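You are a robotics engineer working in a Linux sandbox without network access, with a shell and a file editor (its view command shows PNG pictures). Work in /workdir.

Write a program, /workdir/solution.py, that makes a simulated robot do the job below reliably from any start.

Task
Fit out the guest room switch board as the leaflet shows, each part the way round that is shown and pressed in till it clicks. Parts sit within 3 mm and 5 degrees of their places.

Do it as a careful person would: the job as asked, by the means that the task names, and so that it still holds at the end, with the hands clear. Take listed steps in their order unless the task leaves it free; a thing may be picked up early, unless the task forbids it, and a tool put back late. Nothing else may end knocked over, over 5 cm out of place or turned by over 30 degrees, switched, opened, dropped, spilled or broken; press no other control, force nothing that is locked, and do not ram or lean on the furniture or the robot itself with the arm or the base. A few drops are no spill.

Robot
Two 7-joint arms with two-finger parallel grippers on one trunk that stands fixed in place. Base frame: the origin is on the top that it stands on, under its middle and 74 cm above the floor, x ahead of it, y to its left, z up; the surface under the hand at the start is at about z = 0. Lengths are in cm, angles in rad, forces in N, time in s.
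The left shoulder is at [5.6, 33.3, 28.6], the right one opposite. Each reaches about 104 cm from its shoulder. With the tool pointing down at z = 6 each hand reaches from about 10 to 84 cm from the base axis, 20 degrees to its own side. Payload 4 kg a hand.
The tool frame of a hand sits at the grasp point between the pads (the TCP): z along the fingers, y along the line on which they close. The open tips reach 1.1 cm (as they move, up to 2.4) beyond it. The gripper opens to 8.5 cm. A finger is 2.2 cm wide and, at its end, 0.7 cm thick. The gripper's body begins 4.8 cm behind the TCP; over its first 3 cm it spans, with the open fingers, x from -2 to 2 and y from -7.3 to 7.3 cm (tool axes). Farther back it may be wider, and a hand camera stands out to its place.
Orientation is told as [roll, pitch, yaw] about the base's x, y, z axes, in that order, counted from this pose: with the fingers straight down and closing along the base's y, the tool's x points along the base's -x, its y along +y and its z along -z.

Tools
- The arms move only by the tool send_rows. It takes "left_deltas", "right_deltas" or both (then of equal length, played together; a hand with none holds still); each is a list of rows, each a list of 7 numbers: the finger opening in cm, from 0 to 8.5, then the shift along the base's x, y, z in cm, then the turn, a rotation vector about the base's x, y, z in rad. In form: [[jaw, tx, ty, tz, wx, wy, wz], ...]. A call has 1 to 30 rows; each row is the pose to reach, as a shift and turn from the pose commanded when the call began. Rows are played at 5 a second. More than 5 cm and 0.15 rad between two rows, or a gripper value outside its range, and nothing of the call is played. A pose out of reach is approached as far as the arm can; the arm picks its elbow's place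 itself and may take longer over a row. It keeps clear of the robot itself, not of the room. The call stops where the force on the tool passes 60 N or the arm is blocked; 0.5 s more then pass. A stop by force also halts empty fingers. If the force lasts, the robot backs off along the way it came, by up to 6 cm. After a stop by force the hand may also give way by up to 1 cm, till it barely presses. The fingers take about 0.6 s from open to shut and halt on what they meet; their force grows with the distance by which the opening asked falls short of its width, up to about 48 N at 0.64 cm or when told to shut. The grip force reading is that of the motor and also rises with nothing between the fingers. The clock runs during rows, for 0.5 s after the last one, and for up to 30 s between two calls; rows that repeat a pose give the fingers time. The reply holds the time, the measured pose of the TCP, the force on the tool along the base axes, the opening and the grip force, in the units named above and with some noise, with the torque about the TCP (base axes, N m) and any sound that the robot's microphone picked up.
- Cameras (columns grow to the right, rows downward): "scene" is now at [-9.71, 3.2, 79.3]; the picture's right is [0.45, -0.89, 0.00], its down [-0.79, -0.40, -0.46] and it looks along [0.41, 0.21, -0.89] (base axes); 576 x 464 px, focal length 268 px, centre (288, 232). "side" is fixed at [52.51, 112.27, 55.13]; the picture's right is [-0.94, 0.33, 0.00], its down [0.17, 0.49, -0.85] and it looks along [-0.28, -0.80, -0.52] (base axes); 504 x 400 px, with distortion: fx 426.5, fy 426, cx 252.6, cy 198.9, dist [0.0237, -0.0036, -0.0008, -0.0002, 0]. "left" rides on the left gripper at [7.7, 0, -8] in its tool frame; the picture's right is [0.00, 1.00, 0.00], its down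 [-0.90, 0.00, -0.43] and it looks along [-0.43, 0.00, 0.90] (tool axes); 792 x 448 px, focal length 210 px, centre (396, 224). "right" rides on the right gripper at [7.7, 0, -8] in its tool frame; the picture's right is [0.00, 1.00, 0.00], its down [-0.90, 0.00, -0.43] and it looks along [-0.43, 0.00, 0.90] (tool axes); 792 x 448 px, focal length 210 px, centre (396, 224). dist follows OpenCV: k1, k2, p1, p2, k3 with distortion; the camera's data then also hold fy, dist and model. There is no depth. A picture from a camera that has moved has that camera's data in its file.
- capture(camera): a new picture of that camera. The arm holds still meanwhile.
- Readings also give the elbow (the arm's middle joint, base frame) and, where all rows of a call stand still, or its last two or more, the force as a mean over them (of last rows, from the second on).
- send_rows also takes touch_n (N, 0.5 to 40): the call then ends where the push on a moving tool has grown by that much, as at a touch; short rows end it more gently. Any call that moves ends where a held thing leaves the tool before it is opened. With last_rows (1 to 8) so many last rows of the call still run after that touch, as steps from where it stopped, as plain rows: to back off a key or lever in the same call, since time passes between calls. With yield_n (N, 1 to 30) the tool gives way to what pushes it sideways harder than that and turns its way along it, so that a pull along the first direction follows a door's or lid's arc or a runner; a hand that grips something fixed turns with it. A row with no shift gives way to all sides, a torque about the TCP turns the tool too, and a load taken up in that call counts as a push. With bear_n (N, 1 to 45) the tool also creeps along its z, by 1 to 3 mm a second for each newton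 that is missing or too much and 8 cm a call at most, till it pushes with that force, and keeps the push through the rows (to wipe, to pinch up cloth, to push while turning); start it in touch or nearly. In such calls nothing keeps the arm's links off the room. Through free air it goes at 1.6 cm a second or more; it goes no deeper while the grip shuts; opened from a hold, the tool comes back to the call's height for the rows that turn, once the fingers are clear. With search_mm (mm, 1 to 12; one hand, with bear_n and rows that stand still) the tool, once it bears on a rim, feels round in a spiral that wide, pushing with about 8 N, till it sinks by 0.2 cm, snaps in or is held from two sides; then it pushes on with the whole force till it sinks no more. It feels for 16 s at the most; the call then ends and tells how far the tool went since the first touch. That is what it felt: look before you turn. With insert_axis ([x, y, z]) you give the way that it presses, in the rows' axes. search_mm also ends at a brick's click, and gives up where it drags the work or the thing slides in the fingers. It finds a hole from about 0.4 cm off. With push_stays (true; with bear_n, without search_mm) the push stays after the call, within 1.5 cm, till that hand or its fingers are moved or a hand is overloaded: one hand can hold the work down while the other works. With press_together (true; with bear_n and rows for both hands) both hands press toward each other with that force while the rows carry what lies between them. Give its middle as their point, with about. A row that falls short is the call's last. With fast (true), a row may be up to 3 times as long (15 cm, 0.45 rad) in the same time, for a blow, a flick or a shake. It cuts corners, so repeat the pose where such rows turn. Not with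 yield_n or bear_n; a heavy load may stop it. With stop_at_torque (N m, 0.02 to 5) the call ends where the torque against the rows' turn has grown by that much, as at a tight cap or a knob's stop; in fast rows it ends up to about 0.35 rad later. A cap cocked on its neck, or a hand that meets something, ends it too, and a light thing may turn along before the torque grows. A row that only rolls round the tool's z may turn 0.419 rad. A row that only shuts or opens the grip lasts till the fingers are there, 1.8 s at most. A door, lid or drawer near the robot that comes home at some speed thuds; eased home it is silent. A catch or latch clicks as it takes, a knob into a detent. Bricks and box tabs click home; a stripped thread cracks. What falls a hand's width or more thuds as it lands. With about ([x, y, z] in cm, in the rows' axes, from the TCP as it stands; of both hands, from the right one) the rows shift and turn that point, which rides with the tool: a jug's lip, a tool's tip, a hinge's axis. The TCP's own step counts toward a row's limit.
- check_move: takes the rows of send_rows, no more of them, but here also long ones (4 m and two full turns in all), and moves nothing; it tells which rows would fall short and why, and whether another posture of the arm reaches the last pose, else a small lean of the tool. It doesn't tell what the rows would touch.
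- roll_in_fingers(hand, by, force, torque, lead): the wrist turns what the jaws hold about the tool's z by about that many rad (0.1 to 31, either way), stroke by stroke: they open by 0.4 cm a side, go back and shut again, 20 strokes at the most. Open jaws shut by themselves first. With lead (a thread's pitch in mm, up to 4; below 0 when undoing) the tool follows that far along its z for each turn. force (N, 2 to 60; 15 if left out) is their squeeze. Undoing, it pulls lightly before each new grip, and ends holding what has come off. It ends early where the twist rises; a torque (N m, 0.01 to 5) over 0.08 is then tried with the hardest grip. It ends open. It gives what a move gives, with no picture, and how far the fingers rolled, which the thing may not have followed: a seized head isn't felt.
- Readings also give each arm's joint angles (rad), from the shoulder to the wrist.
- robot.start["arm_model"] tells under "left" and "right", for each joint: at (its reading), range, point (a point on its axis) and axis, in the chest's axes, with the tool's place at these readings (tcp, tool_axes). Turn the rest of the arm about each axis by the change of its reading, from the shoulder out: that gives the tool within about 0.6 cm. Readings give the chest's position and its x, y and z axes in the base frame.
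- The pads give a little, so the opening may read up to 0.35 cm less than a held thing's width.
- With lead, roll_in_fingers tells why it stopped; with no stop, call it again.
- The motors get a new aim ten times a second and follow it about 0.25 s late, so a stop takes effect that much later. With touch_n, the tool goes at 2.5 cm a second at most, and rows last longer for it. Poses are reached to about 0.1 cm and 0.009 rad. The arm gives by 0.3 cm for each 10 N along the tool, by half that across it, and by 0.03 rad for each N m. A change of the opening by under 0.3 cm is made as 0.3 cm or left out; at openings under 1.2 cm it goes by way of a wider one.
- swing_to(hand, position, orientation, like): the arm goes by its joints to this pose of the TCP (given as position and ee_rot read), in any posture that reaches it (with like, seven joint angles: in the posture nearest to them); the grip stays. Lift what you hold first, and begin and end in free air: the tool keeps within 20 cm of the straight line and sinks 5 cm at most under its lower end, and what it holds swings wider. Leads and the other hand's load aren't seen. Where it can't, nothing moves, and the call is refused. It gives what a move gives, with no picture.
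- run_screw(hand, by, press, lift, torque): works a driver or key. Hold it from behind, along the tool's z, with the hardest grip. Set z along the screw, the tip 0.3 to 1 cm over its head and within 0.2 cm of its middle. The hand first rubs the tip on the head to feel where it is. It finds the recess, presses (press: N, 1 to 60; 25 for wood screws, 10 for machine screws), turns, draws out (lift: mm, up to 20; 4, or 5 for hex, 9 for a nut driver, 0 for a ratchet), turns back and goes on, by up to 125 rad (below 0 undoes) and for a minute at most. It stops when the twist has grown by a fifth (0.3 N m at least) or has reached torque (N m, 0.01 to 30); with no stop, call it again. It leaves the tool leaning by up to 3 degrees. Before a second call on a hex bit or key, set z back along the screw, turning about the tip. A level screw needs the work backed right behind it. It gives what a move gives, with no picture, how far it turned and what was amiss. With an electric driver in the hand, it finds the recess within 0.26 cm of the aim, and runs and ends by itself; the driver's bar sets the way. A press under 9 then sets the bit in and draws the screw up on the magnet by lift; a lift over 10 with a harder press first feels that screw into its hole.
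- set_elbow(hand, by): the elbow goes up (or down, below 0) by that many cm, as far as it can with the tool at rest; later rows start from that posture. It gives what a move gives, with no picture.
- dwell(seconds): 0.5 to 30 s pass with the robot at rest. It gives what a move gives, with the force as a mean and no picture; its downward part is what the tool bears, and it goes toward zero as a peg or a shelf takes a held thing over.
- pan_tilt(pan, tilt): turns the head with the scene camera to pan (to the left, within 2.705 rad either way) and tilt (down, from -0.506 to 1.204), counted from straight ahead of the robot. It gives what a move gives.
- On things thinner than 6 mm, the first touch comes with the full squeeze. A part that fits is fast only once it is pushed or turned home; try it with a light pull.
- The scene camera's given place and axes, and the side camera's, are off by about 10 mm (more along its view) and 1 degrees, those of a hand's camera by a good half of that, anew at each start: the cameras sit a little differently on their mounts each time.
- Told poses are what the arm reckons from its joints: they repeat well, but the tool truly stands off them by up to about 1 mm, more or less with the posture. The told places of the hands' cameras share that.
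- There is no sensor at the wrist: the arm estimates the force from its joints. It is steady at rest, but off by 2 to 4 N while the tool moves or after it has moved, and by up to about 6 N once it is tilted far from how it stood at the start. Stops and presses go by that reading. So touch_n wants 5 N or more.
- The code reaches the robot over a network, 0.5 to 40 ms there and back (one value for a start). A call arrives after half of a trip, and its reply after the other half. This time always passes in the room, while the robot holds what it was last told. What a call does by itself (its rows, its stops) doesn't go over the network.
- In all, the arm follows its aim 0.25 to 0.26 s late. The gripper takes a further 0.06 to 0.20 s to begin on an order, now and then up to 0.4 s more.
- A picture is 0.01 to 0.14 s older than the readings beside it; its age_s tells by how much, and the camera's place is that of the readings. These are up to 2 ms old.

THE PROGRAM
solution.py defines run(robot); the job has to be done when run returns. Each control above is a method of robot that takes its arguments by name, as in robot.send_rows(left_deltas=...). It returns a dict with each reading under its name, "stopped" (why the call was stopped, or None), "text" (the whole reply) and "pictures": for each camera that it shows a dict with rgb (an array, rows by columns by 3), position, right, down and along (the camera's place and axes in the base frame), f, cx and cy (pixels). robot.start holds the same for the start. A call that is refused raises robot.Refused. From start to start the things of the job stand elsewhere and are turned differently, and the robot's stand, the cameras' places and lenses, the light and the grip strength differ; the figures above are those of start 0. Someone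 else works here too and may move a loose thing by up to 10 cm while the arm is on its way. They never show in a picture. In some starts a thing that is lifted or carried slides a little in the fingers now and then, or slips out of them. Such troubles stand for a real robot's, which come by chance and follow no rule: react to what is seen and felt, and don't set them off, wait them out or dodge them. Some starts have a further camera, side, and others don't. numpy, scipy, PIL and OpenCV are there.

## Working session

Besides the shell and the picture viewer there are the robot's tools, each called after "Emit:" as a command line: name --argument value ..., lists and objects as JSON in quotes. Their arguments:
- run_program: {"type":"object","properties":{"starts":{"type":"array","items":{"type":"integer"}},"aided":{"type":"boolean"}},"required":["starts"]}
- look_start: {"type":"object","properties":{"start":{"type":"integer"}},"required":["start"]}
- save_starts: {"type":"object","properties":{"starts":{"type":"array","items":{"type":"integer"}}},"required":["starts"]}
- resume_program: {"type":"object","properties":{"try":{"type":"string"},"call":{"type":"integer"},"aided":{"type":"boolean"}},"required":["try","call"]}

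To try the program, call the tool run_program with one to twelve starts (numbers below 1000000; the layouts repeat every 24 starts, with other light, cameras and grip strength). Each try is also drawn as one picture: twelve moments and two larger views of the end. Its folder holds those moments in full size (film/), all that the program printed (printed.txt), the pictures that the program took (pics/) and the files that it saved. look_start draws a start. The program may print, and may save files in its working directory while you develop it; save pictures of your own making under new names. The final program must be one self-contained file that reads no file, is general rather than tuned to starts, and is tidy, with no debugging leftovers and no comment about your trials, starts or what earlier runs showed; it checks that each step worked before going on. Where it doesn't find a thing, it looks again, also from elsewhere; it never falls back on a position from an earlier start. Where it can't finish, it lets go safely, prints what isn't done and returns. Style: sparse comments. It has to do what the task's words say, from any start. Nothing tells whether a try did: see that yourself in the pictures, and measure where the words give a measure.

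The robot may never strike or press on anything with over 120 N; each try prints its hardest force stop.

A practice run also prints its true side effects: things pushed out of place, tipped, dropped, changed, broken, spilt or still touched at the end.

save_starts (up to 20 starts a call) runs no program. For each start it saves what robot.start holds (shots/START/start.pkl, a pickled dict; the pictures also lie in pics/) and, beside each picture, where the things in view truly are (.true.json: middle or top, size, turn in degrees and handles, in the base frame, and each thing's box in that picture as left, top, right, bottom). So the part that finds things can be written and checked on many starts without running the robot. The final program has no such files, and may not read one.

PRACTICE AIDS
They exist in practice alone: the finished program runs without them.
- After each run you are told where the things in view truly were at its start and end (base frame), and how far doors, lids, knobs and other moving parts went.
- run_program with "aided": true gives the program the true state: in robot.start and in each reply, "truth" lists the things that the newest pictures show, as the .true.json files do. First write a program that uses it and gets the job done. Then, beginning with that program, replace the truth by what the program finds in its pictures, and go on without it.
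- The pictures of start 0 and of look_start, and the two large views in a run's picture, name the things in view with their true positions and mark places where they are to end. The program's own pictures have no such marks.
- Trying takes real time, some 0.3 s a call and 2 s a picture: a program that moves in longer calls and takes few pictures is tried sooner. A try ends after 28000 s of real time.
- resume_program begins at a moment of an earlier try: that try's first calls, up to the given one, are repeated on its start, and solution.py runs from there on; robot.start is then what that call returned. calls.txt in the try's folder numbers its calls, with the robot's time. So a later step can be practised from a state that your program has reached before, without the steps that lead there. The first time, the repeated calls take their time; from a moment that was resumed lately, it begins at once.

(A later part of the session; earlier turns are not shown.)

```bash
cd /workdir && cat src/a_geom.py src/b_kit.py
```

```text
"""Fit out the guest room switch board as its leaflet shows. Lengths in cm, angles in rad."""
import itertools
from collections import Counter, namedtuple
from contextlib import suppress
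from functools import lru_cache

import cv2
import numpy as np
from numpy.linalg import inv, norm
from scipy.optimize import least_squares
from scipy.spatial import ConvexHull
from scipy.spatial.transform import Rotation

X, Y, Z = np.eye(3)


# ---------------------------------------------------------------- poses

def turn(vector):
    return cv2.Rodrigues(np.asarray(vector, float))[0]


def turn_vector(R):
    return Rotation.from_matrix(R[:3, :3]).as_rotvec()


def pose(place=(0, 0, 0), R=np.eye(3)):
    T = np.eye(4)
    T[:3, :3], T[:3, 3] = R[:3, :3], place
    return T


def shifted(T, by):
    return pose(T[:3, 3] + by, T)


def nudged(T, step):
    """T shifted by step[:3] and turned about its own origin by step[3:]."""
    return pose(T[:3, 3] + step[:3], turn(step[3:]) @ T[:3, :3])


def difference(A, B):
    return np.r_[A[:3, 3] - B[:3, 3], turn_vector(A[:3, :3] @ B[:3, :3].T)]


def apply(T, points):
    return np.asarray(points) @ T[:3, :3].T + T[:3, 3]


def unit(v):
    return v / np.maximum(norm(v, axis=-1, keepdims=True), 1e-9)


def wrap(angle):
    return (angle + np.pi) % (2 * np.pi) - np.pi


def heading(v):
    return np.arctan2(v[1], v[0])


def bearing(angle):
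    return np.array([np.cos(angle), np.sin(angle), 0.0])


def grid(*axes):
    return np.array(list(itertools.product(*axes)), float)


# ---------------------------------------------------------------- shapes

def prism(outline, z0, z1, material, slope=0.0):
    outline = np.asarray(outline, float)
    foot = np.c_[outline, np.full(len(outline), z0)]
    return foot, np.c_[outline, z1 + slope * outline[:, 1]], material


def box(width, length, z0, z1, material, x=0.0, y=0.0, slope=0.0):
    outline = np.array([[-1, -1], [1, -1], [1, 1], [-1, 1]]) * [width / 2, length / 2]
    return prism(outline + [x, y], z0, z1, material, slope)


def disc(radius, z0, z1, material, x=0.0, y=0.0):
    a = np.linspace(0, 2 * np.pi, 24 if radius > 0.6 else 12, endpoint=False)
    outline = np.c_[np.cos(a), np.sin(a)] * radius / np.sqrt(np.cos(a[1] / 2))
    return prism(outline + [x, y], z0, z1, material)


class Shape:
    """A union of convex prisms; holes and printed marks are very thin ones."""

    def __init__(self, *solids, spacing=0.22):
        self.hulls = [np.vstack(s[:2]) for s in solids]
        self.corners = np.vstack(self.hulls)
        self.low, self.high = self.corners.min(0), self.corners.max(0)
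        self.middle = (self.low + self.high) / 2
        normals, offsets, self.first, self.material, edges = [], [], [], [], []
        for foot, top, material in solids:
            n = len(foot)
            sides = unit(np.cross(np.roll(foot, -1, 0) - foot, Z))
            up = unit(np.cross(top[1] - top[0], top[2] - top[1]))
            self.first.append(len(normals))
            normals += [*sides, -Z, up]
            offsets += [*(sides * foot).sum(1), -foot[0, 2], up @ top[0]]
            self.material += [material] * (n + 2)
            for i in range(n):
                j = (i + 1) % n
                edges.append((top[i], top[j], up, sides[i], 0))
                if top[i, 2] - foot[i, 2] > 0.5 or foot[i, 2] < 0:
                    edges.append((foot[i], foot[j], -Z, sides[i], 0))
                if top[i, 2] - foot[i, 2] > 0.5:
                    edges.append((foot[i], top[i], sides[i - 1], sides[i], n > 4))
        self.normals, self.offsets = np.array(normals), np.array(offsets)
        self.owner = np.searchsorted(self.first, np.arange(len(normals)), 'right') - 1
        samples = []
        for a, b, left, right, smooth in edges:
            n = max(1, int(norm(b - a) / spacing))
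            samples += [np.r_[a + (b - a) * t, unit(b - a), left, right, smooth]
                        for t in np.arange(1, n + 1) / (n + 1)]
        self.samples = np.array(samples)

    def cast(self, eye, rays):
        """Where along each ray the shape is first hit, and which face (-1: none)."""
        rate = (rays @ self.normals.T).astype(np.float32)
        rate[np.abs(rate) < 1e-9] = 1e-9
        t = (self.offsets - self.normals @ eye).astype(np.float32) / rate
        entering = np.where(rate < 0, t, -np.inf)
        enter = np.maximum.reduceat(entering, self.first, axis=1)
        leave = np.minimum.reduceat(np.where(rate > 0, t, np.inf), self.first, axis=1)
        enter[(enter > leave) | (enter < 0)] = np.inf
        depth = enter.min(1)
        face = np.where(self.owner == enter.argmin(1)[:, None], entering, -np.inf).argmax(1)
        return depth, np.where(np.isfinite(depth), face, -1)

    def edges_seen(self, eye):
        """Points on the edges and outlines in sight of the eye, with their directions."""
        s = self.samples
        sight = unit(eye - s[:, :3])
        a, b = (s[:, 6:9] * sight).sum(1), (s[:, 9:12] * sight).sum(1)
        s = s[np.where(s[:, 12] > 0, a * b < 0, np.maximum(a, b) > 0)]
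        s = s[self.cast(eye, s[:, :3] - eye)[0] > 0.997]
        return s[:, :3], s[:, 3:6]


# ---------------------------------------------------------------- the kit

PITCH, ROW, BOARD_TOP = 2.45, 3.6, 3.8
SHOULDER, FACE, INK = 1.8, 2.78, 0.004


def module(bays, material, *extras):
    wider = (bays - 1) * PITCH
    return Shape(box(1.89 + wider, 3.58, 0.14, SHOULDER, 'black'),
                 box(2.33 + wider, 4.46, SHOULDER, FACE, material), *extras)


def paddle(material):
    return box(1.75, 3.36, FACE, 2.98, material, slope=0.065)


def spot(radius, x, y):
    return disc(radius, FACE, FACE + INK, 'ink', x, y)


def surround():
    corners = np.array([[-1, -1], [1, -1], [1, 1], [-1, 1], [-1, -1]]) / 2
    outer, inner = corners * [26.18, 14.95], corners * [22.13, 11.85]
    return Shape(*[prism([outer[i], outer[i + 1], inner[i + 1], inner[i]], 0, 0.86, 'wood')
                   for i in range(4)], spacing=0.5)


SHAPES = {
    'rocker': module(1, 'white', paddle('white'),
                     box(1.06, 0.43, 2.9, 2.98 + INK, 'red', y=1.12, slope=0.065)),
    'neon': module(1, 'white', disc(0.39, FACE, 3.33, 'amber')),
    'outlet': module(2, 'white', spot(0.37, 0, 1.12), spot(0.27, 0.96, -0.53),
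                     spot(0.27, -0.96, -0.53)),
    'fuse holder': module(1, 'grey', box(1.04, 2.44, FACE, FACE + INK, 'black')),
    'regulator': module(2, 'white', disc(0.3, FACE, 3.62, 'metal'),
                        *[spot(0.09 + 0.024 * i, *1.78 * bearing(np.radians(210 - 40 * i))[:2])
                          for i in range(7)]),
    'aerial': module(1, 'black', disc(0.48, FACE, 3.29, 'metal')),
    'chime': module(1, 'blue', paddle('blue')),
    'carrier': Shape(box(0.99, 2.38, 0, 0.9, 'brass'), box(1.45, 3.14, 0.9, 2.14, 'green')),
    'lens': Shape(disc(0.74, 0, 1.12, 'red')),
    'knob': Shape(disc(1.3, 0, 1.36, 'brown')),
    'frame': surround(),
}

# What goes where, in the order of the leaflet's steps: (kind, bays from the middle, row).
MODULES = [('rocker', i, 1) for i in range(4, -4, -1)] + [
    ('neon', -4, 1), ('outlet', 0.5, -1), ('outlet', 3.5, -1), ('fuse holder', -4, -1),
    ('regulator', -2.5, -1), ('aerial', 2, -1), ('chime', -1, -1)]
MODULAR = {kind for kind, _, _ in MODULES}
WIDE = ('outlet', 'regulator')
MARKED = ('rocker', 'chime') + WIDE
LOOKALIKES = (('rocker', 'neon'), WIDE)
ROUND = ('lens', 'knob')

# The board's origin is the middle of its top; its y points to the edge marked TOP.
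BOARD = Shape(box(26.2, 15.0, -BOARD_TOP, 0, 'cream'),
              *[box(1.94 + PITCH * (kind in WIDE), 3.64, 0, INK, 'black', i * PITCH, row * ROW)
                for kind, i, row in MODULES], spacing=0.45)
```

```bash
cd /workdir && cat src/c_view.py src/d_arm.py
```

```text
# ---------------------------------------------------------------- pictures

def tip_length(opening):
    """How far the finger tips reach beyond the TCP."""
    return 2.42 - 5.7 + np.sqrt(5.7 ** 2 - (opening / 2 - 0.6) ** 2)


def hand_blocks(opening):
    """The gripper as convex blocks (their corners, in tool axes)."""
    w, tip = opening / 2, tip_length(opening)
    finger = [grid((-1.1, 1.1), (w - 0.05, w + 0.7), (tip, tip - 3.8)),
              grid((-0.8, 0.8), (w + 0.6, w + 1.4), (tip - 0.5, tip - 4)),
              grid((-1.5, 1.5), (w + 0.1, w + 2.0), (tip - 3.7, tip - 5.5)),
              np.r_[grid((-1.5, 1.5), (w + 1.5, w + 3.4), (tip - 4.3, tip - 5.5)),
                    grid((-1.5, 1.5), (3, 7.3), (-9,))],
              np.r_[grid((-2, 2), (w + 0.1, w + 1.6), (tip - 5,)), grid((-2, 2), (0.6, 2.4), (-9,))]]
    return finger + [b * [1, -1, 1] for b in finger] + [grid((-3.8, 3.8), (-4, 4), (-5.5, -10))]


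class View:
    """A picture and where it was taken from."""

    def __init__(self, picture, arm=None, links=()):
        self.rgb = cv2.GaussianBlur(np.asarray(picture['rgb'], np.float32), (0, 0), 0.65)
        axes = np.column_stack([picture['right'], picture['down'], picture['along']])
        self.told = pose(picture['position'], Rotation.from_matrix(axes).as_matrix())
        self.f, self.centre = picture['f'], np.array([picture['cx'], picture['cy']]) - 0.5
        self.arm, self.links, self.opening = arm, links, arm and arm.opening
        self.place()

    def place(self):
        """Take the camera's pose from the arm's calibration as it now stands."""
        self.T = self.arm.camera_pose(self.told) if self.arm else self.told
        self.eye, self.inverse = self.T[:3, 3], inv(self.T)
        blocks = list(self.links)
        if self.arm:
            self.tool = self.T @ inv(CAMERA @ self.arm.mount)
            blocks += [apply(self.tool, b) for b in hand_blocks(self.opening)]
        self.blocked = self.cover(blocks, 2)

    def project(self, points):
        q = apply(self.inverse, points)
        return q[..., :2] / np.maximum(q[..., 2:], 0.05) * self.f + self.centre

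    def rays(self, pixels):
        q = (np.asarray(pixels) - self.centre) / self.f
        return np.concatenate([q, np.ones(q.shape[:-1] + (1,))], -1) @ self.T[:3, :3].T

    def ground(self, pixels, z=0.0):
        rays = self.rays(pixels)
        return self.eye + rays * (z - self.eye[2]) / np.minimum(rays[..., 2:], -1e-3)

    def overlooks(self, point):
        """Whether the point is seen steeply enough to tell a part there."""
        return norm(self.eye - point) < min(48, 1.65 * self.eye[2])

    def cover(self, blocks, grow=0):
        """The pixels that convex blocks take up."""
        mask = np.zeros(self.rgb.shape[:2], np.uint8)
        for corners in blocks:
            depth = apply(self.inverse, corners)[:, 2] - 1.0
            front = depth > 0
            if front.any():
                a, b = corners[front, None], corners[None, ~front]
                share = depth[front, None] / (depth[front, None] - depth[None, ~front])
                cuts = (a + (b - a) * share[..., None]).reshape(-1, 3)
                pixels = np.round(self.project(np.r_[corners[front], cuts])).astype(np.int32)
                cv2.fillConvexPoly(mask, cv2.convexHull(pixels), 1)
        return cv2.dilate(mask, np.ones((2 * grow + 1,) * 2, np.uint8)) > 0


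def sample(image, pixels, outside=0):
    pixels = np.clip(pixels, -1e4, 1e4).astype(np.float32)
    return cv2.remap(np.asarray(image, np.float32), pixels[..., 0], pixels[..., 1],
                     cv2.INTER_LINEAR, borderValue=(outside,) * 4)


def match_plan(view, z, near, reach, half, pattern, yaws, cell=0.25, light=None):
    """Find a light and dark pattern in the level plane at z. Gives its score and pose."""
    def lattice(hx, hy):
        x, y = np.meshgrid(np.arange(-hx, hx + 1e-6, cell), np.arange(-hy, hy + 1e-6, cell))
        return np.stack([x, y, 0 * x], -1)

    template = pattern(lattice(*half)).astype(np.float32)
    plane = lattice(half[0] + reach, half[1] + reach)
    light, best = view.rgb[..., 0] if light is None else light * 1.0, (-np.inf, None)
    level = float(np.median(light[~view.blocked]))
    light = np.where(view.blocked, level, light)
    for yaw in yaws:
        T = pose([near[0], near[1], z], turn(Z * yaw))
        seen = sample(light, view.project(apply(T, plane)), level)
        _, score, _, at = cv2.minMaxLoc(cv2.matchTemplate(seen, template, cv2.TM_CCOEFF_NORMED))
        if score > best[0]:
            best = score, T @ pose([at[0] * cell - reach, at[1] * cell - reach, 0])
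    return best


def board_pattern(points):
    eye = Z * 1e3
    face = BOARD.cast(eye, points.reshape(-1, 3) - eye)[1].reshape(points.shape[:2])
    return np.where(face < 0, 0.45, BOARD.owner[face] == 0)


def frame_pattern(points):
    eye = Z * 1e3
    return SHAPES['frame'].cast(eye, points.reshape(-1, 3) - eye)[1].reshape(points.shape[:2]) >= 0


def leaflet_pattern(points):
    return (points[..., 0] > 0) & (np.abs(points[..., 1]) < 21)


# ---------------------------------------------------------------- fitting edges

def find_edges(view, shape, T, reach, hidden=None):
    """Pair the shape's edges with the picture's: points, pixels, normals, weights."""
    eye = apply(inv(T), view.eye)
    points, along = shape.edges_seen(eye)
    pixels = view.project(apply(T, points))
    tangent = unit(view.project(apply(T, points + 0.01 * along)) - pixels)
    normal = tangent[:, ::-1] * [-1, 1]
    steps = np.arange(-reach - 1, reach + 1.01, 0.5)
    lines = pixels[:, None] + steps[:, None] * normal[:, None]
    blocked = view.blocked if hidden is None else view.blocked | hidden
    free = sample(blocked, lines, 1).max(1) < 0.1
    colour = sum(sample(view.rgb, lines + k * tangent[:, None]) for k in (-1, 0, 1)) / 3
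    slope = colour[:, 2:] - colour[:, :-2]
    strength = norm(slope, axis=2)

    # An edge between two materials has to have their contrast, the right way round.
    sides = []
    for k in (-1.0, 1.0):
        face = shape.cast(eye, view.rays(pixels + k * normal) @ T[:3, :3])[1]
        sides.append(np.array([LIGHTNESS.get(m, np.nan) for m in shape.material] + [0])[face])
    rising = np.nan_to_num(sides[1] - sides[0])
    strength[(slope.sum(2) * rising[:, None] < 0) & (np.abs(rising) > 1)[:, None]] *= 0.1

    before, peak, after = strength[:, :-2], strength[:, 1:-1], strength[:, 2:]
    merit = peak * ((peak >= before) & (peak > after)) / (1 + (steps[2:-2] / reach) ** 2)
    i, k = np.arange(len(points)), merit.argmax(1)
    a, b, c = before[i, k], peak[i, k], after[i, k]
    offset = steps[k + 2] + 0.25 * (a - c) / np.minimum(a - 2 * b + c, -1e-6)
    weight = np.clip((b - 4) / 16, 0, 1) * (merit[i, k] > 0)
    found = pixels + np.clip(offset, -reach, reach)[:, None] * normal
    return points[free], found[free], normal[free], weight[free]


LIGHTNESS = {'white': 1, 'cream': 1, 'grey': 0, 'black': -2, 'ink': -2}
ON_TABLE = np.eye(6)[[0, 1, 5]]
ANY_WAY = np.eye(6)


def fit(views, shape, T, freedom, reaches=(4, 3, 2, 1.5), hidden=None, doubt=(1.0, 0.5)):
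    """Refine a pose along the given freedoms. Also gives the share of edges that agree."""
    hidden = hidden or [None] * len(views)
    prior = freedom / np.repeat(doubt, 3)
    moved, agreement = np.zeros(len(freedom)), 0.0
    for reach in reaches:
        pairs = [find_edges(v, shape, T, reach, h) for v, h in zip(views, hidden)]
        weight = np.concatenate([p[3] for p in pairs])
        if weight.sum() < 5:
            return T, 0.0

        def misfit(T):
            return np.concatenate([((v.project(apply(T, points)) - found) * normal).sum(1)
                                   for v, (points, found, normal, _) in zip(views, pairs)])

        r = misfit(T)
        J = np.column_stack([(misfit(nudged(T, 1e-4 * f)) - r) / 1e-4 for f in freedom])
        x = np.zeros(len(freedom))
        for scale in np.geomspace(reach, max(0.35, reach / 5), 6):
            w = weight / (1 + ((r + J @ x) / scale) ** 2)
            stiff = prior @ prior.T
            x = -np.linalg.solve(J.T * w @ J + stiff, J.T * w @ r + stiff @ moved)
        T, moved = nudged(T, x @ freedom), moved + x
        agreement = np.mean((np.abs(r + J @ x) < 0.8) & (weight > 0.1))
    return T, agreement


# ---------------------------------------------------------------- arms

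TOOL_DOWN = np.diag([-1.0, 1.0, -1.0])
CAMERA = pose([7.7, 0, -8], turn(-0.4449 * Y) @ turn(np.pi / 2 * Z))
UPPER_ARM, FOREARM, HAND = 42.08, 31.44, 30.95


class Trouble(Exception):
    """A step did not work out."""


def downward(yaw, lean=(0, 0, 0)):
    return turn(lean) @ turn(Z * yaw) @ TOOL_DOWN


def rod(a, b, radius):
    axis = unit(b - a)
    u = unit(np.cross(axis, [0.3, 0.9, 0.1]))
    ring = radius * np.array([turn(axis * t) @ u for t in np.arange(10) * np.pi / 5])
    return np.r_[a + ring, b + ring]


@lru_cache(None)
def hand_points(opening):
    """Points all over the fingers, then those of the rest of the hand, in tool axes."""
    w, tip = opening / 2, tip_length(opening)
    across = np.linspace(-1.1, 1.1, 5)
    finger = np.r_[grid(across, (w, w + 0.7), tip - np.arange(0, 3.7, 0.6)),
                   grid((-0.8, 0, 0.8), (w + 1.35,), tip - np.arange(0.6, 3.7, 1.0))]
    knuckle, crank = np.array([w + 3.2, tip - 4.8]), np.array([6.25 + 0.2 * w, -6 - 0.5 * w])
    outline = [(w + 1.9, tip - 3.9), knuckle, (knuckle + crank) / 2, crank, crank - [0, 1.2]]
    links = np.r_[[(x, *point) for x in (-1.4, 0, 1.4) for point in outline],
                  grid((-2, 0, 2), (w, w + 1.3), (tip - 4.2,)), grid((-2, 0, 2), (0, 2.5), (-5.5,))]
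    body = [rod(-Z * z, -Z * (z + 3), r) for z, r in ((7, 4.2), (13, 4.3), (19, 4.5), (26, 5.5), (32, 6))]
    cameras = [grid((6.3, 9.9), (-2.2, 0, 2.2), (-7.3, -11)), grid((7.2,), (-4.7, 0, 4.7), (-13, -16))]
    return np.r_[finger, finger * [1, -1, 1]], np.vstack([links, links * [1, -1, 1], *body, *cameras])


class Arm:
    def __init__(self, rig, side):
        self.rig, self.side = rig, side
        self.sign = 1 if side == 'left' else -1
        foot = rig.robot.start['arm_model'][side]['point'][0]
        self.shoulder = np.array([foot[0], foot[1], rig.robot.start['chest position'][2]])
        self.mount, self.offset = np.eye(4), np.zeros(3)
        told = self.told()
        self.camera_bias = rig.robot.start['pictures'][side]['position'] - (told @ CAMERA)[:3, 3]
        self.aim, self.jaw = told, min(self.opening, 8.5)
        self.part, self.load = None, np.zeros((0, 3))

    def reading(self, name):
        return np.array(self.rig.reply[f'{self.side}_{name}'], float)

    @property
    def opening(self):
        return float(self.reading('opening'))

    def told(self):
        R = Rotation.from_euler('xyz', self.reading('ee_rot')).as_matrix() @ TOOL_DOWN
        return pose(self.reading('position'), R)

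    @property
    def tool(self):
        return shifted(self.told(), self.offset)

    @property
    def goal(self):
        return shifted(self.aim, self.offset)

    def camera_pose(self, told):
        return shifted(told, self.offset - self.camera_bias) @ self.mount

    def links(self, with_hand):
        """The arm as convex blocks."""
        tool, elbow = self.tool, self.reading('elbow')
        wrist = apply(tool, -HAND * Z)
        blocks = [rod(self.shoulder * [1, 1, 0], self.shoulder - 13 * Z, 5.3),
                  rod(self.shoulder - 13 * Z, self.shoulder + 5 * Z, 7.2),
                  rod(self.shoulder, elbow, 7.2), rod(elbow, wrist, 6.5)]
        if with_hand:
            blocks.append(apply(tool, np.vstack(hand_points(8.5))))
        return blocks

    # A posture is (azimuth, shoulder, elbow, three wrist angles) with the elbow on top.

    def posture(self, T, flipped=False):
        v = apply(T, -HAND * Z) - self.shoulder
        cosine = (v @ v - UPPER_ARM ** 2 - FOREARM ** 2) / (2 * UPPER_ARM * FOREARM)
        elbow = np.arccos(np.clip(cosine, -1, 1))
        lift = np.arctan2(norm(v[:2]), v[2]) - np.arctan2(
            FOREARM * np.sin(elbow), UPPER_ARM + FOREARM * np.cos(elbow))
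        M = (turn(Z * heading(v)) @ turn(Y * (lift + elbow))).T @ T[:3, :3] * [-1, -1, 1]
        a, b, c = heading(M[:, 2]), np.arccos(np.clip(M[2, 2], -1, 1)), np.arctan2(M[2, 1], -M[2, 0])
        if flipped:
            a, b, c = wrap(a + np.pi), -b, wrap(c + np.pi)
        return np.array([heading(v), lift, elbow, a, b, c])

    def pose_at(self, q):
        upper = turn(Z * q[0]) @ turn(Y * q[1])
        fore = upper @ turn(Y * q[2])
        R = fore @ turn(Z * q[3]) @ turn(Y * q[4]) @ turn(Z * q[5]) * [-1, -1, 1]
        return pose(self.shoulder + UPPER_ARM * upper[:, 2] + FOREARM * fore[:, 2] + HAND * R[:, 2], R)

    def postures(self, T):
        both = self.posture(T), self.posture(T, True)
        return [q for q in both if abs(q[0]) < 2.6 and 0.4 < q[2] < 2.49 and abs(q[3]) < 2.3
                and abs(q[4]) < 1.95 and abs(q[5]) < 2.95]

    def strain(self, T):
        """0 for an easy pose, more near the joints' ends, infinite out of reach."""
        return min([max(0, q[2] - 2.4) * 4 + max(0, 0.7 - q[2]) * 2 + max(0, abs(q[5]) - 2.6) * 2
                    + max(0, 0.25 - abs(q[4])) * 3 for q in self.postures(T)], default=np.inf)

    def rows(self, poses, jaw):
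        rows, last = [], np.zeros(3)
        for T in poses:
            step = difference(T, self.goal)
            last = min(step[3:], step[3:] - 2 * np.pi * unit(step[3:]), key=lambda v: norm(v - last))
            rows.append(np.r_[jaw, step[:3], last].tolist())
        return rows

    def send(self, poses, jaw=None, **options):
        """Play one row for each pose."""
        self.jaw = self.jaw if jaw is None else float(np.clip(jaw, 0, 8.5))
        options[f'{self.side}_deltas'] = self.rows(poses, self.jaw)
        reply = self.rig.call('send_rows', **options)
        self.aim = shifted(poses[-1], -self.offset)
        lag = difference(self.told(), self.aim)
        tracked = not reply['stopped'] and norm(lag[:3]) < 0.25 and norm(lag[3:]) < 0.02
        self.aim = nudged(self.aim, 0.25 * lag) if tracked and 'bear_n' not in options else self.told()
        return reply

    def follow(self, poses, jaw=None, step=4.0, **options):
        """Move through the poses. Gives the last reply; a stop ends the move."""
        dense = [self.goal]
        for T in poses:
            start, d = dense[-1], difference(T, dense[-1])
            n = int(max(norm(d[:3]) / step, norm(d[3:]) / 0.125)) + 1
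            dense += [nudged(start, d * i / n) for i in range(1, n + 1)]
        dense = dense[1:]
        while True:
            n = 1
            while n < min(30, len(dense)) and norm(difference(dense[n], self.goal)[3:]) < 1.9:
                n += 1
            reply, dense = self.send(dense[:n], jaw, **options), dense[n:]
            if reply['stopped'] or not dense:
                return reply
            gap = difference(dense[0], self.goal)
            if norm(gap[:3]) > 4.9 or norm(gap[3:]) > 0.148:
                raise Trouble('the arm fell short')

    def move(self, poses, jaw=None, step=4.0):
        """Move through free air."""
        reply = self.follow(poses, jaw, step)
        if reply['stopped'] or norm(difference(self.tool, poses[-1])[:3]) > 0.5:
            raise Trouble(reply['stopped'] or 'the arm fell short')
        if self.part and self.opening < 0.4:
            raise Trouble('it slipped out of the fingers')

    def release(self, play):
        """Ease off, open the fingers a little and lift them clear."""
        self.aim = self.told()
        self.send([self.goal], self.opening + play)
        self.part, self.load = None, np.zeros((0, 3))
        self.follow([shifted(self.goal, 5 * Z)], step=1.5)

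    def route(self, q0, q1, target, room, jaw):
        """Up, across above everything in the room, and down to the target."""
        points = np.vstack([*hand_points(round(max(jaw, self.opening), 1)), self.load])
        n = int(np.clip(np.abs(q1 - q0).max() / 0.2, 3, 24)) + 1
        way = [self.pose_at(q) for q in np.linspace(q0, q1, n)]
        way[0], way[-1] = self.goal, target
        level = np.linspace(way[0][2, 3], target[2, 3], n)
        needed = np.array([T[2, 3] + room.lift_needed(apply(T, points)) for T in way])
        needed[[0, -1]] = np.where(np.isfinite(needed), needed, level)[[0, -1]]
        if needed.max() == np.inf:
            return None
        needed[1:-1] = np.maximum.reduce([needed[:-2] - 1, needed[1:-1], needed[2:] - 1])
        return [shifted(T, Z * (z - T[2, 3])) for T, z in zip(way, np.maximum(level, needed))] + [target]

    def in_reach(self, poses):
        reply = self.rig.call('check_move', **{f'{self.side}_deltas': self.rows(poses, self.jaw)})
        return 'fall short' not in reply['text']

    def raise_elbow(self):
        across = unit(np.cross(Z, apply(self.tool, -HAND * Z) - self.shoulder))
        if abs((self.reading('elbow') - self.shoulder) @ across) > 9:
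            self.rig.call('set_elbow', hand=self.side, by=20)
            self.aim = self.told()

    def travel(self, target, room, jaw=None, then=()):
        """Go to the target through free air; the poses in then must be in reach from there."""
        jaw = self.jaw if jaw is None else jaw
        wrist = self.reading('joint angles')[4:] * [self.sign, 1, self.sign]
        starts = [self.posture(self.goal, flipped) for flipped in (False, True)]
        for q in starts:
            q[3:] = wrist + wrap(q[3:] - wrist)
        q0 = min(starts, key=lambda q: norm(q[3:] - wrist))
        for q1 in sorted(self.postures(target), key=lambda q: norm(q - q0) + 3 * abs(q[3])):
            way = self.route(q0, q1, target, room, jaw)
            way or LOG('  no route')  #DEV
            if way and self.in_reach(way + list(then)):
                self.move(way, jaw)
                return self.raise_elbow()
        raise OutOfReach('the place is out of reach')

    def look(self):
        return self.rig.look(self.side)


class OutOfReach(Trouble):
    """Nothing moved."""


class Rig:
    """The robot, its latest readings and what it has heard."""

    def __init__(self, robot):
        self.robot, self.reply, self.clicks = robot, robot.start, 0
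        self.arms = {side: Arm(self, side) for side in ('left', 'right')}

    def call(self, name, **arguments):
        try:
            reply = getattr(self.robot, name)(**arguments)
        except self.robot.Refused as refusal:
            raise Trouble(str(refusal)) from None
        if 'left_position' in reply:
            self.reply = reply
        self.clicks += any(sound in str(reply.get('heard')) for sound in ('snap', 'click'))
        return reply

    def view(self, camera, picture):
        links = [b for side, arm in self.arms.items() for b in arm.links(side != camera)]
        return View(picture, self.arms.get(camera), links)

    def look(self, camera):
        return self.view(camera, self.call('capture', camera=camera)['pictures'][camera])
```

```bash
cd /workdir && cat src/e_sight.py src/f_room.py
```

```text
# ---------------------------------------------------------------- colours

TONE = np.array([[1 / 3, 1, 0], [1 / 3, -1, -1], [1 / 3, 0, 1]], np.float32)

# Logarithms relative to the table: least and most lightness, red over green, blue over green.
COLOURS = {
    'table': (-0.25, 0.03, 0, 0), 'white': (0.3, 0.9, 0.05, -0.035),
    'cream': (0.1, 0.8, 0.07, -0.1), 'grey': (-0.05, 0.22, 0.04, -0.025),
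    'black': (-1.4, -0.45, 0.035, 0), 'ink': (-1.2, 0.0, 0.03, 0.02),
    'metal': (-0.25, 0.6, 0.04, -0.02), 'blue': (-0.45, 0.1, -0.3, 0.39),
    'brown': (-0.7, -0.1, 0.29, -0.19), 'red': (-0.6, 0.3, 0.8, -0.07),
    'amber': (-0.5, 0.3, 0.42, -0.4), 'green': (-0.9, -0.1, -0.57, -0.39),
    'brass': (-0.8, 0.5, 0.25, -0.86), 'wood': (-0.7, 0.0, 0.48, -0.6),
    'bay': (-0.7, 0.0, 0.08, -0.14),
}
FINISHES = list(itertools.product(COLOURS, (False, True)))
UNLIKE, DOUBTFUL = -3.0, 0.3


def likeness(tone, material, top=None):
    """From 0 down to UNLIKE: how well colours go with a material's top, its side or either."""
    low, high, a, b = COLOURS[material]
    low, high = low - 0.7 * (not top), high - 0.1 * (top is False)
    light, red, blue = tone[..., 0], tone[..., 1], tone[..., 2]
    k = np.clip((red * a + blue * b) / (a * a + b * b + 1e-9), 0.55, 1.4)
    spread = 0.013 + 0.1 * float(np.hypot(a, b)) + 0.03 * np.maximum(-light - 0.1, 0)
    misfit = ((red - k * a) ** 2 + (blue - k * b) ** 2) / spread ** 2
    return np.maximum(-(misfit + ((light - np.clip(light, low, high)) / 0.08) ** 2) / 2, UNLIKE)


def grade(view, room):
    """Give the view its colours relative to the table's own, and the table's extent."""
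    tone = np.log(view.rgb + 12) @ TONE
    view.board = view.cover([apply(room.board, BOARD.hulls[0])] + [p.corners for p in room.fitted], 2)
    view.fixed = view.cover(room.fixtures(), 2) & ~view.board | view.blocked
    height, width = tone.shape[:2]
    small = cv2.resize(tone, (width // 4, height // 4), interpolation=cv2.INTER_AREA)
    ground = view.ground(np.stack(np.meshgrid(*map(np.arange, small.shape[1::-1])), -1) * 4 + 1.5)
    x, y, _ = np.moveaxis(apply(inv(room.leaflet), ground), -1, 0)
    usable = ~(view.fixed | view.board)[2::4, 2::4] & (x < 15) & (norm(ground - view.eye, axis=2) < 90)
    sure = usable & (ground[..., 0] > 0) & (np.abs(y) < 50)
    table = np.median(small[sure if sure.sum() > 200 else ~view.blocked[2::4, 2::4]], axis=0)
    for sigma in (20, 8, 4):
        weight = usable * np.exp(-(((small - table) / [0.3, 0.055, 0.055]) ** 2).sum(2))
        weight = cv2.erode(weight, np.ones((2, 2)))[..., None]
        spread = cv2.GaussianBlur(np.dstack([weight * small, weight]), (0, 0), sigma)
        table = (spread[..., :3] + 0.01 * table) / (spread[..., 3:] + 0.01)
    view.tone = tone - cv2.resize(table.astype(np.float32), (width, height))
    plain = cv2.erode((weight > 0.3).astype(np.uint8), np.ones((3, 3), np.uint8)) | sure
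    _, labels = cv2.connectedComponents(plain)
    top = np.argwhere(np.isin(labels, np.unique(labels[sure])))[:, ::-1] * 4 + 2
    extent = np.zeros((height, width), np.uint8)
    if len(top):
        cv2.fillConvexPoly(extent, cv2.convexHull(top.astype(np.int32)), 1)
    view.table = extent > 0

    grain = 1.5 * np.median(np.abs(view.tone[view.table & ~view.fixed & ~view.board, 1:])) if len(top) else 0
    if grain > 0.0055:
        view.tone[..., 1:] = cv2.GaussianBlur(view.tone[..., 1:], (0, 0), min(float(grain) * 100, 1.3))
    view.usual = likeness(view.tone, 'table', True)
    expected = {'cream': [apply(room.board, BOARD.hulls[0])], 'black': room.open_bays(),
                'bay': room.open_bays()}
    for part in room.fitted:
        for hull, face in list(zip(part.shape.hulls, part.shape.first))[part.kind in MODULAR:]:
            expected.setdefault(part.shape.material[face], []).append(apply(part.T, hull))
    for material, blocks in expected.items():
        inside = view.cover(blocks, 2)
        view.usual[inside] = np.maximum(view.usual[inside], likeness(view.tone[inside], material))
    return view


# ---------------------------------------------------------------- recognising parts

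class Part:
    def __init__(self, kind, T):
        self.kind, self.shape, self.T = kind, SHAPES[kind], T
        self.gain = self.quality = 0.0

    @property
    def middle(self):
        return apply(self.T, self.shape.middle)

    @property
    def corners(self):
        return apply(self.T, self.shape.corners)

    @property
    def raised(self):
        return self.middle[2] > 3

    @property
    def blocks(self):
        return [apply(self.T, hull) for hull in self.shape.hulls[:4]]


@lru_cache(None)
def rests(kind):
    """The ways in which a part can lie on a level surface, upright first, with its middle over 0."""
    shape = SHAPES[kind]
    weights = [ConvexHull(hull).volume for hull in shape.hulls[:2]]
    centre = np.average([hull.mean(0) for hull in shape.hulls[:2]], 0, weights)
    found = [np.eye(4)]
    for across, axis in ((0, Y), (1, -X))[:1 if kind in ROUND else 2]:
        hull = ConvexHull(shape.corners[:, [across, 2]])
        for (u, w, offset), ends in zip(hull.equations, hull.simplices):
            under = (hull.points[ends] - centre[[across, 2]]) @ [-w, u]
            R = turn(axis * np.arctan2(u, -w))
            if u > -0.01 and under.prod() < 0 and all(R[2] @ T[2, :3] < 0.99 for T in found):
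                found.append(pose([*-(R @ shape.middle)[:2], -offset], R))
    return found


@lru_cache(20000)
def skin(kind, direction, cell):
    """Evenly spread points of a part as seen from a direction, with their normals and finishes."""
    shape, sight = SHAPES[kind], unit(np.array(direction, float))
    u = unit(np.cross(sight, [0.47, 0.86, 0.21]))
    plane = np.array([u, np.cross(sight, u)])
    flat = shape.corners @ plane.T
    eye = 300 * sight
    rays = np.stack(np.meshgrid(*map(np.arange, flat.min(0), flat.max(0), (cell, cell))), -1)
    rays = rays.reshape(-1, 2) @ plane - eye
    depth, face = shape.cast(eye, rays)
    hit = face >= 0
    finishes = np.array([FINISHES.index((m, False)) for m in shape.material])
    return eye + rays[hit] * depth[hit, None], shape.normals[face[hit]], finishes[face[hit]]


class Patch:
    """How much better each finish explains the pixels round a point than the background does."""

    def __init__(self, view, point, others, on_board):
        self.view = view
        self.hidden = view.fixed | view.cover([b for p in others for b in p.blocks], 1)
        if not on_board:
            self.hidden |= view.board
        pixels = view.project(point + grid((-6, 6), (-6, 6), (-2, 3.5)))
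        size = np.array(view.tone.shape[1::-1])
        self.low = np.clip(pixels.min(0), 0, size - 2).astype(int)
        self.high = np.clip(pixels.max(0), self.low + 1, size - 1).astype(int)
        window = np.s_[self.low[1]:self.high[1] + 1, self.low[0]:self.high[0] + 1]
        self.free = np.pad(~self.hidden[window][1:-1, 1:-1], 1)
        tone = np.ascontiguousarray(view.tone[window])
        self.gains = (np.array([likeness(tone, *f) for f in FINISHES]) - view.usual[window]) * self.free

    def gain(self, kind, T, shifts=np.zeros((1, 3)), cell=0.3):
        """For each shift of a part: the gain summed over it, its area in sight and its whole area."""
        middle = apply(T, SHAPES[kind].middle)
        direction = np.round(unit(self.view.eye - middle) @ T[:3, :3] * 1.8 / cell)
        points, normals, finishes = skin(kind, tuple(direction), cell)
        moves = self.view.project(middle + shifts) - self.view.project(middle)
        pixels = self.view.project(apply(T, points)) + 0.5 - self.low
        u, v = (np.clip(pixels[:, i] + moves[:, i, None], 0, self.high[i] - self.low[i]).astype(int)
                for i in (0, 1))
        gains = self.gains[finishes + (normals @ T[2, :3] > 0.7), v, u]
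        return gains.sum(1) * cell ** 2, self.free[v, u].sum(1) * cell ** 2, len(points) * cell ** 2


def best_views(views, point, on_board, count=3):
    """The nearest views that have the point's surroundings in plain sight."""
    ranked = []
    for view in views:
        pixels = view.project(point + grid((-2, 0, 2), (-2, 0, 2), (-1, 1)))[None]
        lost = sample(view.fixed if on_board else view.fixed | view.board, pixels, 1).mean()
        if lost < 0.6:
            ranked.append((norm(view.eye - point) * (1 + 2 * lost), len(ranked), view))
    return [view for _, _, view in sorted(ranked)[:count]]


def settle(kind, T, patches, freedom=ON_TABLE, reaches=(3, 2, 1.5)):
    """Fit a part to the edges in the patches and rate it by its edges and colours."""
    T, agreement = fit([p.view for p in patches], SHAPES[kind], T, freedom, reaches,
                       [p.hidden for p in patches])
    part = Part(kind, T)
    gain, seen, whole = np.sum([np.hstack(p.gain(kind, T, cell=0.12)) for p in patches], 0)
    part.gain = (gain - 0.6 * seen) * (0.2 + agreement)
    part.quality = agreement * min(gain / max(seen, 0.4 * whole), 2.0) / 2
    return part


def blotchiness(patch, kind, T):
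    """How much the colour varies within the faces and marks of a module's front."""
    view, shape = patch.view, SHAPES[kind]
    half = 2.05 if kind in WIDE else 1.05
    outline = view.cover([apply(T, grid((-half, half), (-2.05, 2.05), (FACE,)))]) & ~patch.hidden
    pixels = np.argwhere(outline)[:, ::-1]
    if len(pixels) < 30:
        return 0.0
    rays = view.rays(pixels[:, None] + grid((-0.8, 0, 0.8), (-0.8, 0, 0.8))).reshape(-1, 3)
    face = shape.cast(apply(inv(T), view.eye), rays @ T[:3, :3])[1].reshape(len(pixels), -1)
    kinds = [(m, *np.round(n)) for m, n in zip(shape.material, shape.normals)]
    label = np.array([kinds.index(k) for k in kinds] + [-1])[face]
    shares = np.column_stack([(label == k).mean(1) for k in np.unique(label)] + [pixels - pixels.mean(0)])
    colours = np.log(view.rgb[outline] + 12)
    return np.log(np.var(colours - shares @ np.linalg.lstsq(shares, colours, rcond=None)[0]))


def read_marks(part, patches, kinds):
    """Tell from a module's front which of its look-alikes it is, and which way round."""
    alike = [k for group in LOOKALIKES if part.kind in group for k in group if k in kinds] or [part.kind]
    facing = [p for p in patches if apply(inv(part.T), p.view.eye)[2] > FACE + 3]
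    options = []
    for kind in alike:
        for angle in np.arange(0, 6 if kind in MARKED else 1, np.pi / 2 if kind in WIDE else np.pi):
            T = part.T @ pose(R=turn(Z * angle))
            if abs(np.sin(angle)) < 0.5 or T[2, 2] > 0.9:
                options.append((kind, T))

    def merit(option):
        return (0.3 * sum(p.gain(*option, cell=0.12)[0][0] for p in patches)
                - sum(blotchiness(p, *option) for p in facing))

    return max(options, key=merit) if len(options) > 1 else options[0]


def identify(views, point, floor, kinds, others, again=True):
    """The part that best explains what is seen round a point, resting at the given height."""
    patches = [Patch(v, point, others, floor > 0) for v in best_views(views, point, floor > 0)]
    if not patches:
        return None
    shifts = grid(np.arange(-1.6, 1.7, 0.4), np.arange(-1.6, 1.7, 0.4), (0,))
    guesses = []
    for kind in kinds:
        for rest in rests(kind):
            level = abs(rest[2, 2]) > 0.99
            yaws = np.arange((1 if kind in ROUND else 12) if level else 24) * np.pi / 12
            tried = []
            for yaw in yaws:
                T = pose([*point[:2], floor], turn(Z * yaw)) @ rest
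                merit = sum(gain - 0.6 * seen for gain, seen, _ in (p.gain(kind, T, shifts) for p in patches))
                tried.append((merit.max(), kind, shifted(T, shifts[merit.argmax()])))
            guesses.append(max(tried, key=lambda guess: guess[0]))
    guesses.sort(key=lambda guess: -guess[0])
    parts = [settle(kind, T, patches) for merit, kind, T in guesses[:6] if merit > max(0.5, 0.6 * guesses[0][0])]
    if not parts:
        return None
    part = max(parts, key=lambda p: p.gain * (1.05 if p.T[2, 2] > 0.99 else 1))
    if again and norm((part.middle - point)[:2]) > 1.4:
        return identify(views, part.middle, floor, kinds, others, False)
    return settle(*read_marks(part, patches, kinds), patches)


def blobs(view, known):
    """Distances and pixels of what the view shows besides the table, the board and known parts."""
    strange = (view.usual < UNLIKE + 0.3) & (view.table | view.board) & ~view.fixed
    strange &= ~view.cover([b for p in known for b in p.blocks], 3)
    strange = cv2.morphologyEx(strange.astype(np.uint8), cv2.MORPH_CLOSE, np.ones((3, 3), np.uint8))
    strange = cv2.morphologyEx(strange, cv2.MORPH_OPEN, np.ones((5, 5), np.uint8))
    _, _, stats, middles = cv2.connectedComponentsWithStats(strange)
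    found = []
    for stat, pixel in zip(stats[1:], middles[1:]):
        point = view.ground(pixel, 1.3)
        depth = apply(view.inverse, point)[2]
        area = stat[4] * depth ** 3 / norm(point - view.eye) / view.f ** 2
        if 0.8 < area < 110 and view.overlooks(point):
            found.append((norm(point - view.eye), pixel))
    return found


def stands_alone(part, view, known):
    """Whether a part is a thing of its own rather than a patch on something larger."""
    ring = view.cover(part.blocks, 7) & ~view.cover(part.blocks, 4)
    ring &= ~view.fixed & ~view.cover([b for p in known for b in p.blocks], 3)
    return (view.usual[ring] < UNLIKE + 0.3).sum() <= 0.6 * ring.sum()


def find_frame(views, floor=0.0):
    frame, found = SHAPES['frame'], []
    for view in views:
        wood = (likeness(view.tone, 'wood') > -1.5) & (view.table | view.board) & ~view.fixed
        points = view.ground(np.argwhere(wood)[:, ::-1], floor + 0.6)
        points = points[norm(points - view.eye, axis=1) < 55]
        if len(points) > 800:
            found.append((len(points), len(found), view, wood, np.median(points, 0)))
    found = sorted(found, reverse=True)[:4]
    best = None
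    for _, _, view, wood, near in found:
        _, T = match_plan(view, floor + 0.6, near, 15, (15, 9.5), frame_pattern,
                          np.arange(0, np.pi, np.pi / 60), 0.5, wood)
        T, agreement = fit([f[2] for f in found], frame, shifted(T, -0.6 * Z), ANY_WAY if floor else ON_TABLE,
                           (8, 6, 4, 3, 2, 1.5), doubt=(3, 0.5))
        if agreement > (best.quality if best else 0.4):
            best = Part('frame', T)
            best.quality = agreement
    return best


def take_stock(views, room, kinds):
    """Bring the list of loose parts up to date with new pictures."""
    for view in views:
        grade(view, room)
    for part in [p for p in room.loose if p.kind != 'frame']:
        near = [v for v in best_views(views, part.middle, part.raised) if v.overlooks(part.middle)]
        others = [p for p in room.loose if p is not part]
        patches = [Patch(v, part.middle, others, part.raised) for v in near]
        patches = [p for p in patches if np.divide(*p.gain(part.kind, part.T)[1:]) > 0.6]
        if patches:
            again = settle(part.kind, part.T, patches)
            if again.quality < DOUBTFUL:
                room.loose.remove(part)
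            elif again.quality > 0.8 * part.quality or norm(difference(again.T, part.T)) > 0.4:
                part.T, part.quality = again.T, again.quality
    if 'frame' in kinds and all(p.kind != 'frame' for p in room.loose):
        room.loose += filter(None, [find_frame(views) or find_frame(views, BOARD_TOP)])

    tried, count = [], -1
    while count < len(room.loose):
        count = len(room.loose)
        seeds = [(distance, i, pixel) for i, v in enumerate(views) for distance, pixel in blobs(v, room.loose)]
        for _, i, pixel in sorted(seeds, key=lambda seed: seed[0]):
            view, at = views[i], (int(pixel[1]), int(pixel[0]))
            if view.cover([b for p in room.loose[count:] for b in p.blocks], 3)[at]:
                continue
            found = []
            for floor in (0.0, BOARD_TOP, BOARD_TOP + 1)[:3 if view.board[at] else 1]:
                point = view.ground(pixel, floor + 1.3)
                held_up = not floor or box_distance(point * [1, 1, 0], room.board, BOARD.hulls[0]) < 1
                if held_up and all(norm(point - p) > 0.9 for p in tried):
                    tried.append(point)
                    found.append(identify(views, point, floor, sorted(set(kinds) - {'frame'}), room.loose))
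            part = max(filter(None, found), key=lambda p: p.gain, default=None)
            if part and part.quality > DOUBTFUL and stands_alone(part, view, room.loose):
                room.loose.append(part)
    room.chart(views)


# ---------------------------------------------------------------- the room

PLAN = grid(np.arange(-25, 95), np.arange(-90, 130), (0,)).reshape(120, 220, 3)
LUGS = [grid((side * 13.1, side * 15.7), (-1.4, 1.4), (-BOARD_TOP, 0.7 - BOARD_TOP)) for side in (-1, 1)]


def box_distance(points, T, corners):
    """Distance from the box that spans the corners, which are given in T's axes."""
    q = apply(inv(T), points)
    q = np.maximum(q - corners.max(0), corners.min(0) - q)
    return norm(np.maximum(q, 0), axis=-1) + np.minimum(q.max(-1), 0)


def on_plan(chart, points):
    cells = np.clip(np.round(points - PLAN[0, 0])[..., :2], 0, np.array(chart.shape) - 1).astype(int)
    return chart[cells[..., 0], cells[..., 1]]


def depth_inside(chart):
    return cv2.distanceTransform(chart.astype(np.uint8), cv2.DIST_L2, 5)


class Room:
    """Where things are, and what the hands have to keep clear of."""

    def __init__(self, board, leaflet, shoulders):
        self.board, self.leaflet, self.shoulders = board, leaflet, shoulders
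        self.loose, self.fitted = [], []
        self.bare, self.clutter = np.zeros(PLAN.shape[:2], bool), np.zeros(PLAN.shape[:2])

    def fixtures(self):
        """The board's lugs, the leaflet with its prop and the head's post, as blocks."""
        leaflet = np.r_[grid((-0.6, 17), (-21.5, 21.5), (-0.6, 0.2)), grid((14.1,), (-21.5, 21.5), (26,))]
        return [apply(self.board, lug) for lug in LUGS] + [apply(self.leaflet, leaflet), rod(0 * Z, 25 * Z, 5)]

    def open_bays(self):
        holes = [apply(self.board, hull) for hull in BOARD.hulls[1:]]
        return [h for h in holes if all(norm((p.middle - h.mean(0))[:2]) > 1 for p in self.fitted)]

    def chart(self, views):
        """Note where the table is bare, and guess generous heights for the unknown things on it."""
        for view in views:
            plain = (view.usual > -2.5) & view.table & ~view.fixed & ~view.board
            plain = cv2.erode(plain.astype(np.uint8), np.ones((3, 3), np.uint8))
            self.bare |= (sample(plain, view.project(PLAN)) > 0.9) & (norm(PLAN - view.eye, axis=2) < 70)
        table = np.zeros(self.bare.shape, np.uint8)
        cv2.fillConvexPoly(table, cv2.convexHull(np.argwhere(self.bare)[:, ::-1].astype(np.int32)), 1)
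        unknown = (depth_inside(table) > 3) & ~self.bare & (self.low_distance(PLAN) > 1.5)
        depth = depth_inside(unknown & (self.tall_distance(PLAN) > 3))
        self.clutter = (2 + 2.3 * depth) * (depth > 0) * (cv2.dilate(depth, np.ones((5, 5))) > 2.5)

    def low_distance(self, points, without=None):
        """From the board and the parts."""
        boxes = [(self.board, corners) for corners in (BOARD.hulls[0], *LUGS)]
        for part in self.loose + self.fitted:
            if part is not without:
                whole = part.kind != 'frame' and part not in self.fitted
                boxes += [(part.T, c) for c in ([part.shape.corners] if whole else part.shape.hulls[:4])]
        flat = points.reshape(-1, 3)
        low, high = flat.min(0) - 3, flat.max(0) + 3
        distance = np.full(points.shape[:-1], 3.0)
        for T, corners in boxes:
            placed = apply(T, corners)
            if (placed.max(0) > low).all() and (placed.min(0) < high).all():
                distance = np.minimum(distance, box_distance(points, T, corners))
        return distance

    def tall_distance(self, points):
        """From the leaning leaflets, the wall behind them and the robot's own posts."""
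        x, y, z = np.moveaxis(apply(inv(self.leaflet), points), -1, 0)
        distance = np.minimum(np.maximum(0.49 * z - 0.87 * x, y - 21), 18 - x)
        for post in (*self.shoulders, 0 * Z):
            radius = np.clip(points[..., 2] - 9, 4.8, 7)
            distance = np.minimum(distance, norm(points[..., :2] - post[:2], axis=-1) - radius)
        return distance

    def clearance(self, points, without=None):
        """The least distance from anything but the table."""
        clutter = on_plan(self.clutter, points)
        low = points[points[:, 2] < max(10, points[:, 2].min() + 1)]
        return min(self.low_distance(low, without).min(), self.tall_distance(points).min() - 0.4,
                   np.where(clutter > 0, points[:, 2] - clutter, 3).min())

    def lift_needed(self, points):
        """By how much the points have to rise to pass over everything."""
        near_board = box_distance(points * [1, 1, 0], self.board, BOARD.hulls[0]) < 4
        heights = np.maximum(np.where(near_board, 7.2, 4.8), on_plan(self.clutter, points))
        for part in self.loose:
            top = part.corners[:, 2].max()
            if top > 4:
                near = norm((points - part.middle)[:, :2], axis=1) < part.shape.high[0] + 7
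                heights = np.maximum(heights, near * (top + 1.2))
        lift = max(0.0, (heights - points[:, 2]).max())
        while self.tall_distance(points + lift * Z).min() < 0.6:
            lift += 1
            if lift > 22:
                return np.inf
        return lift
```

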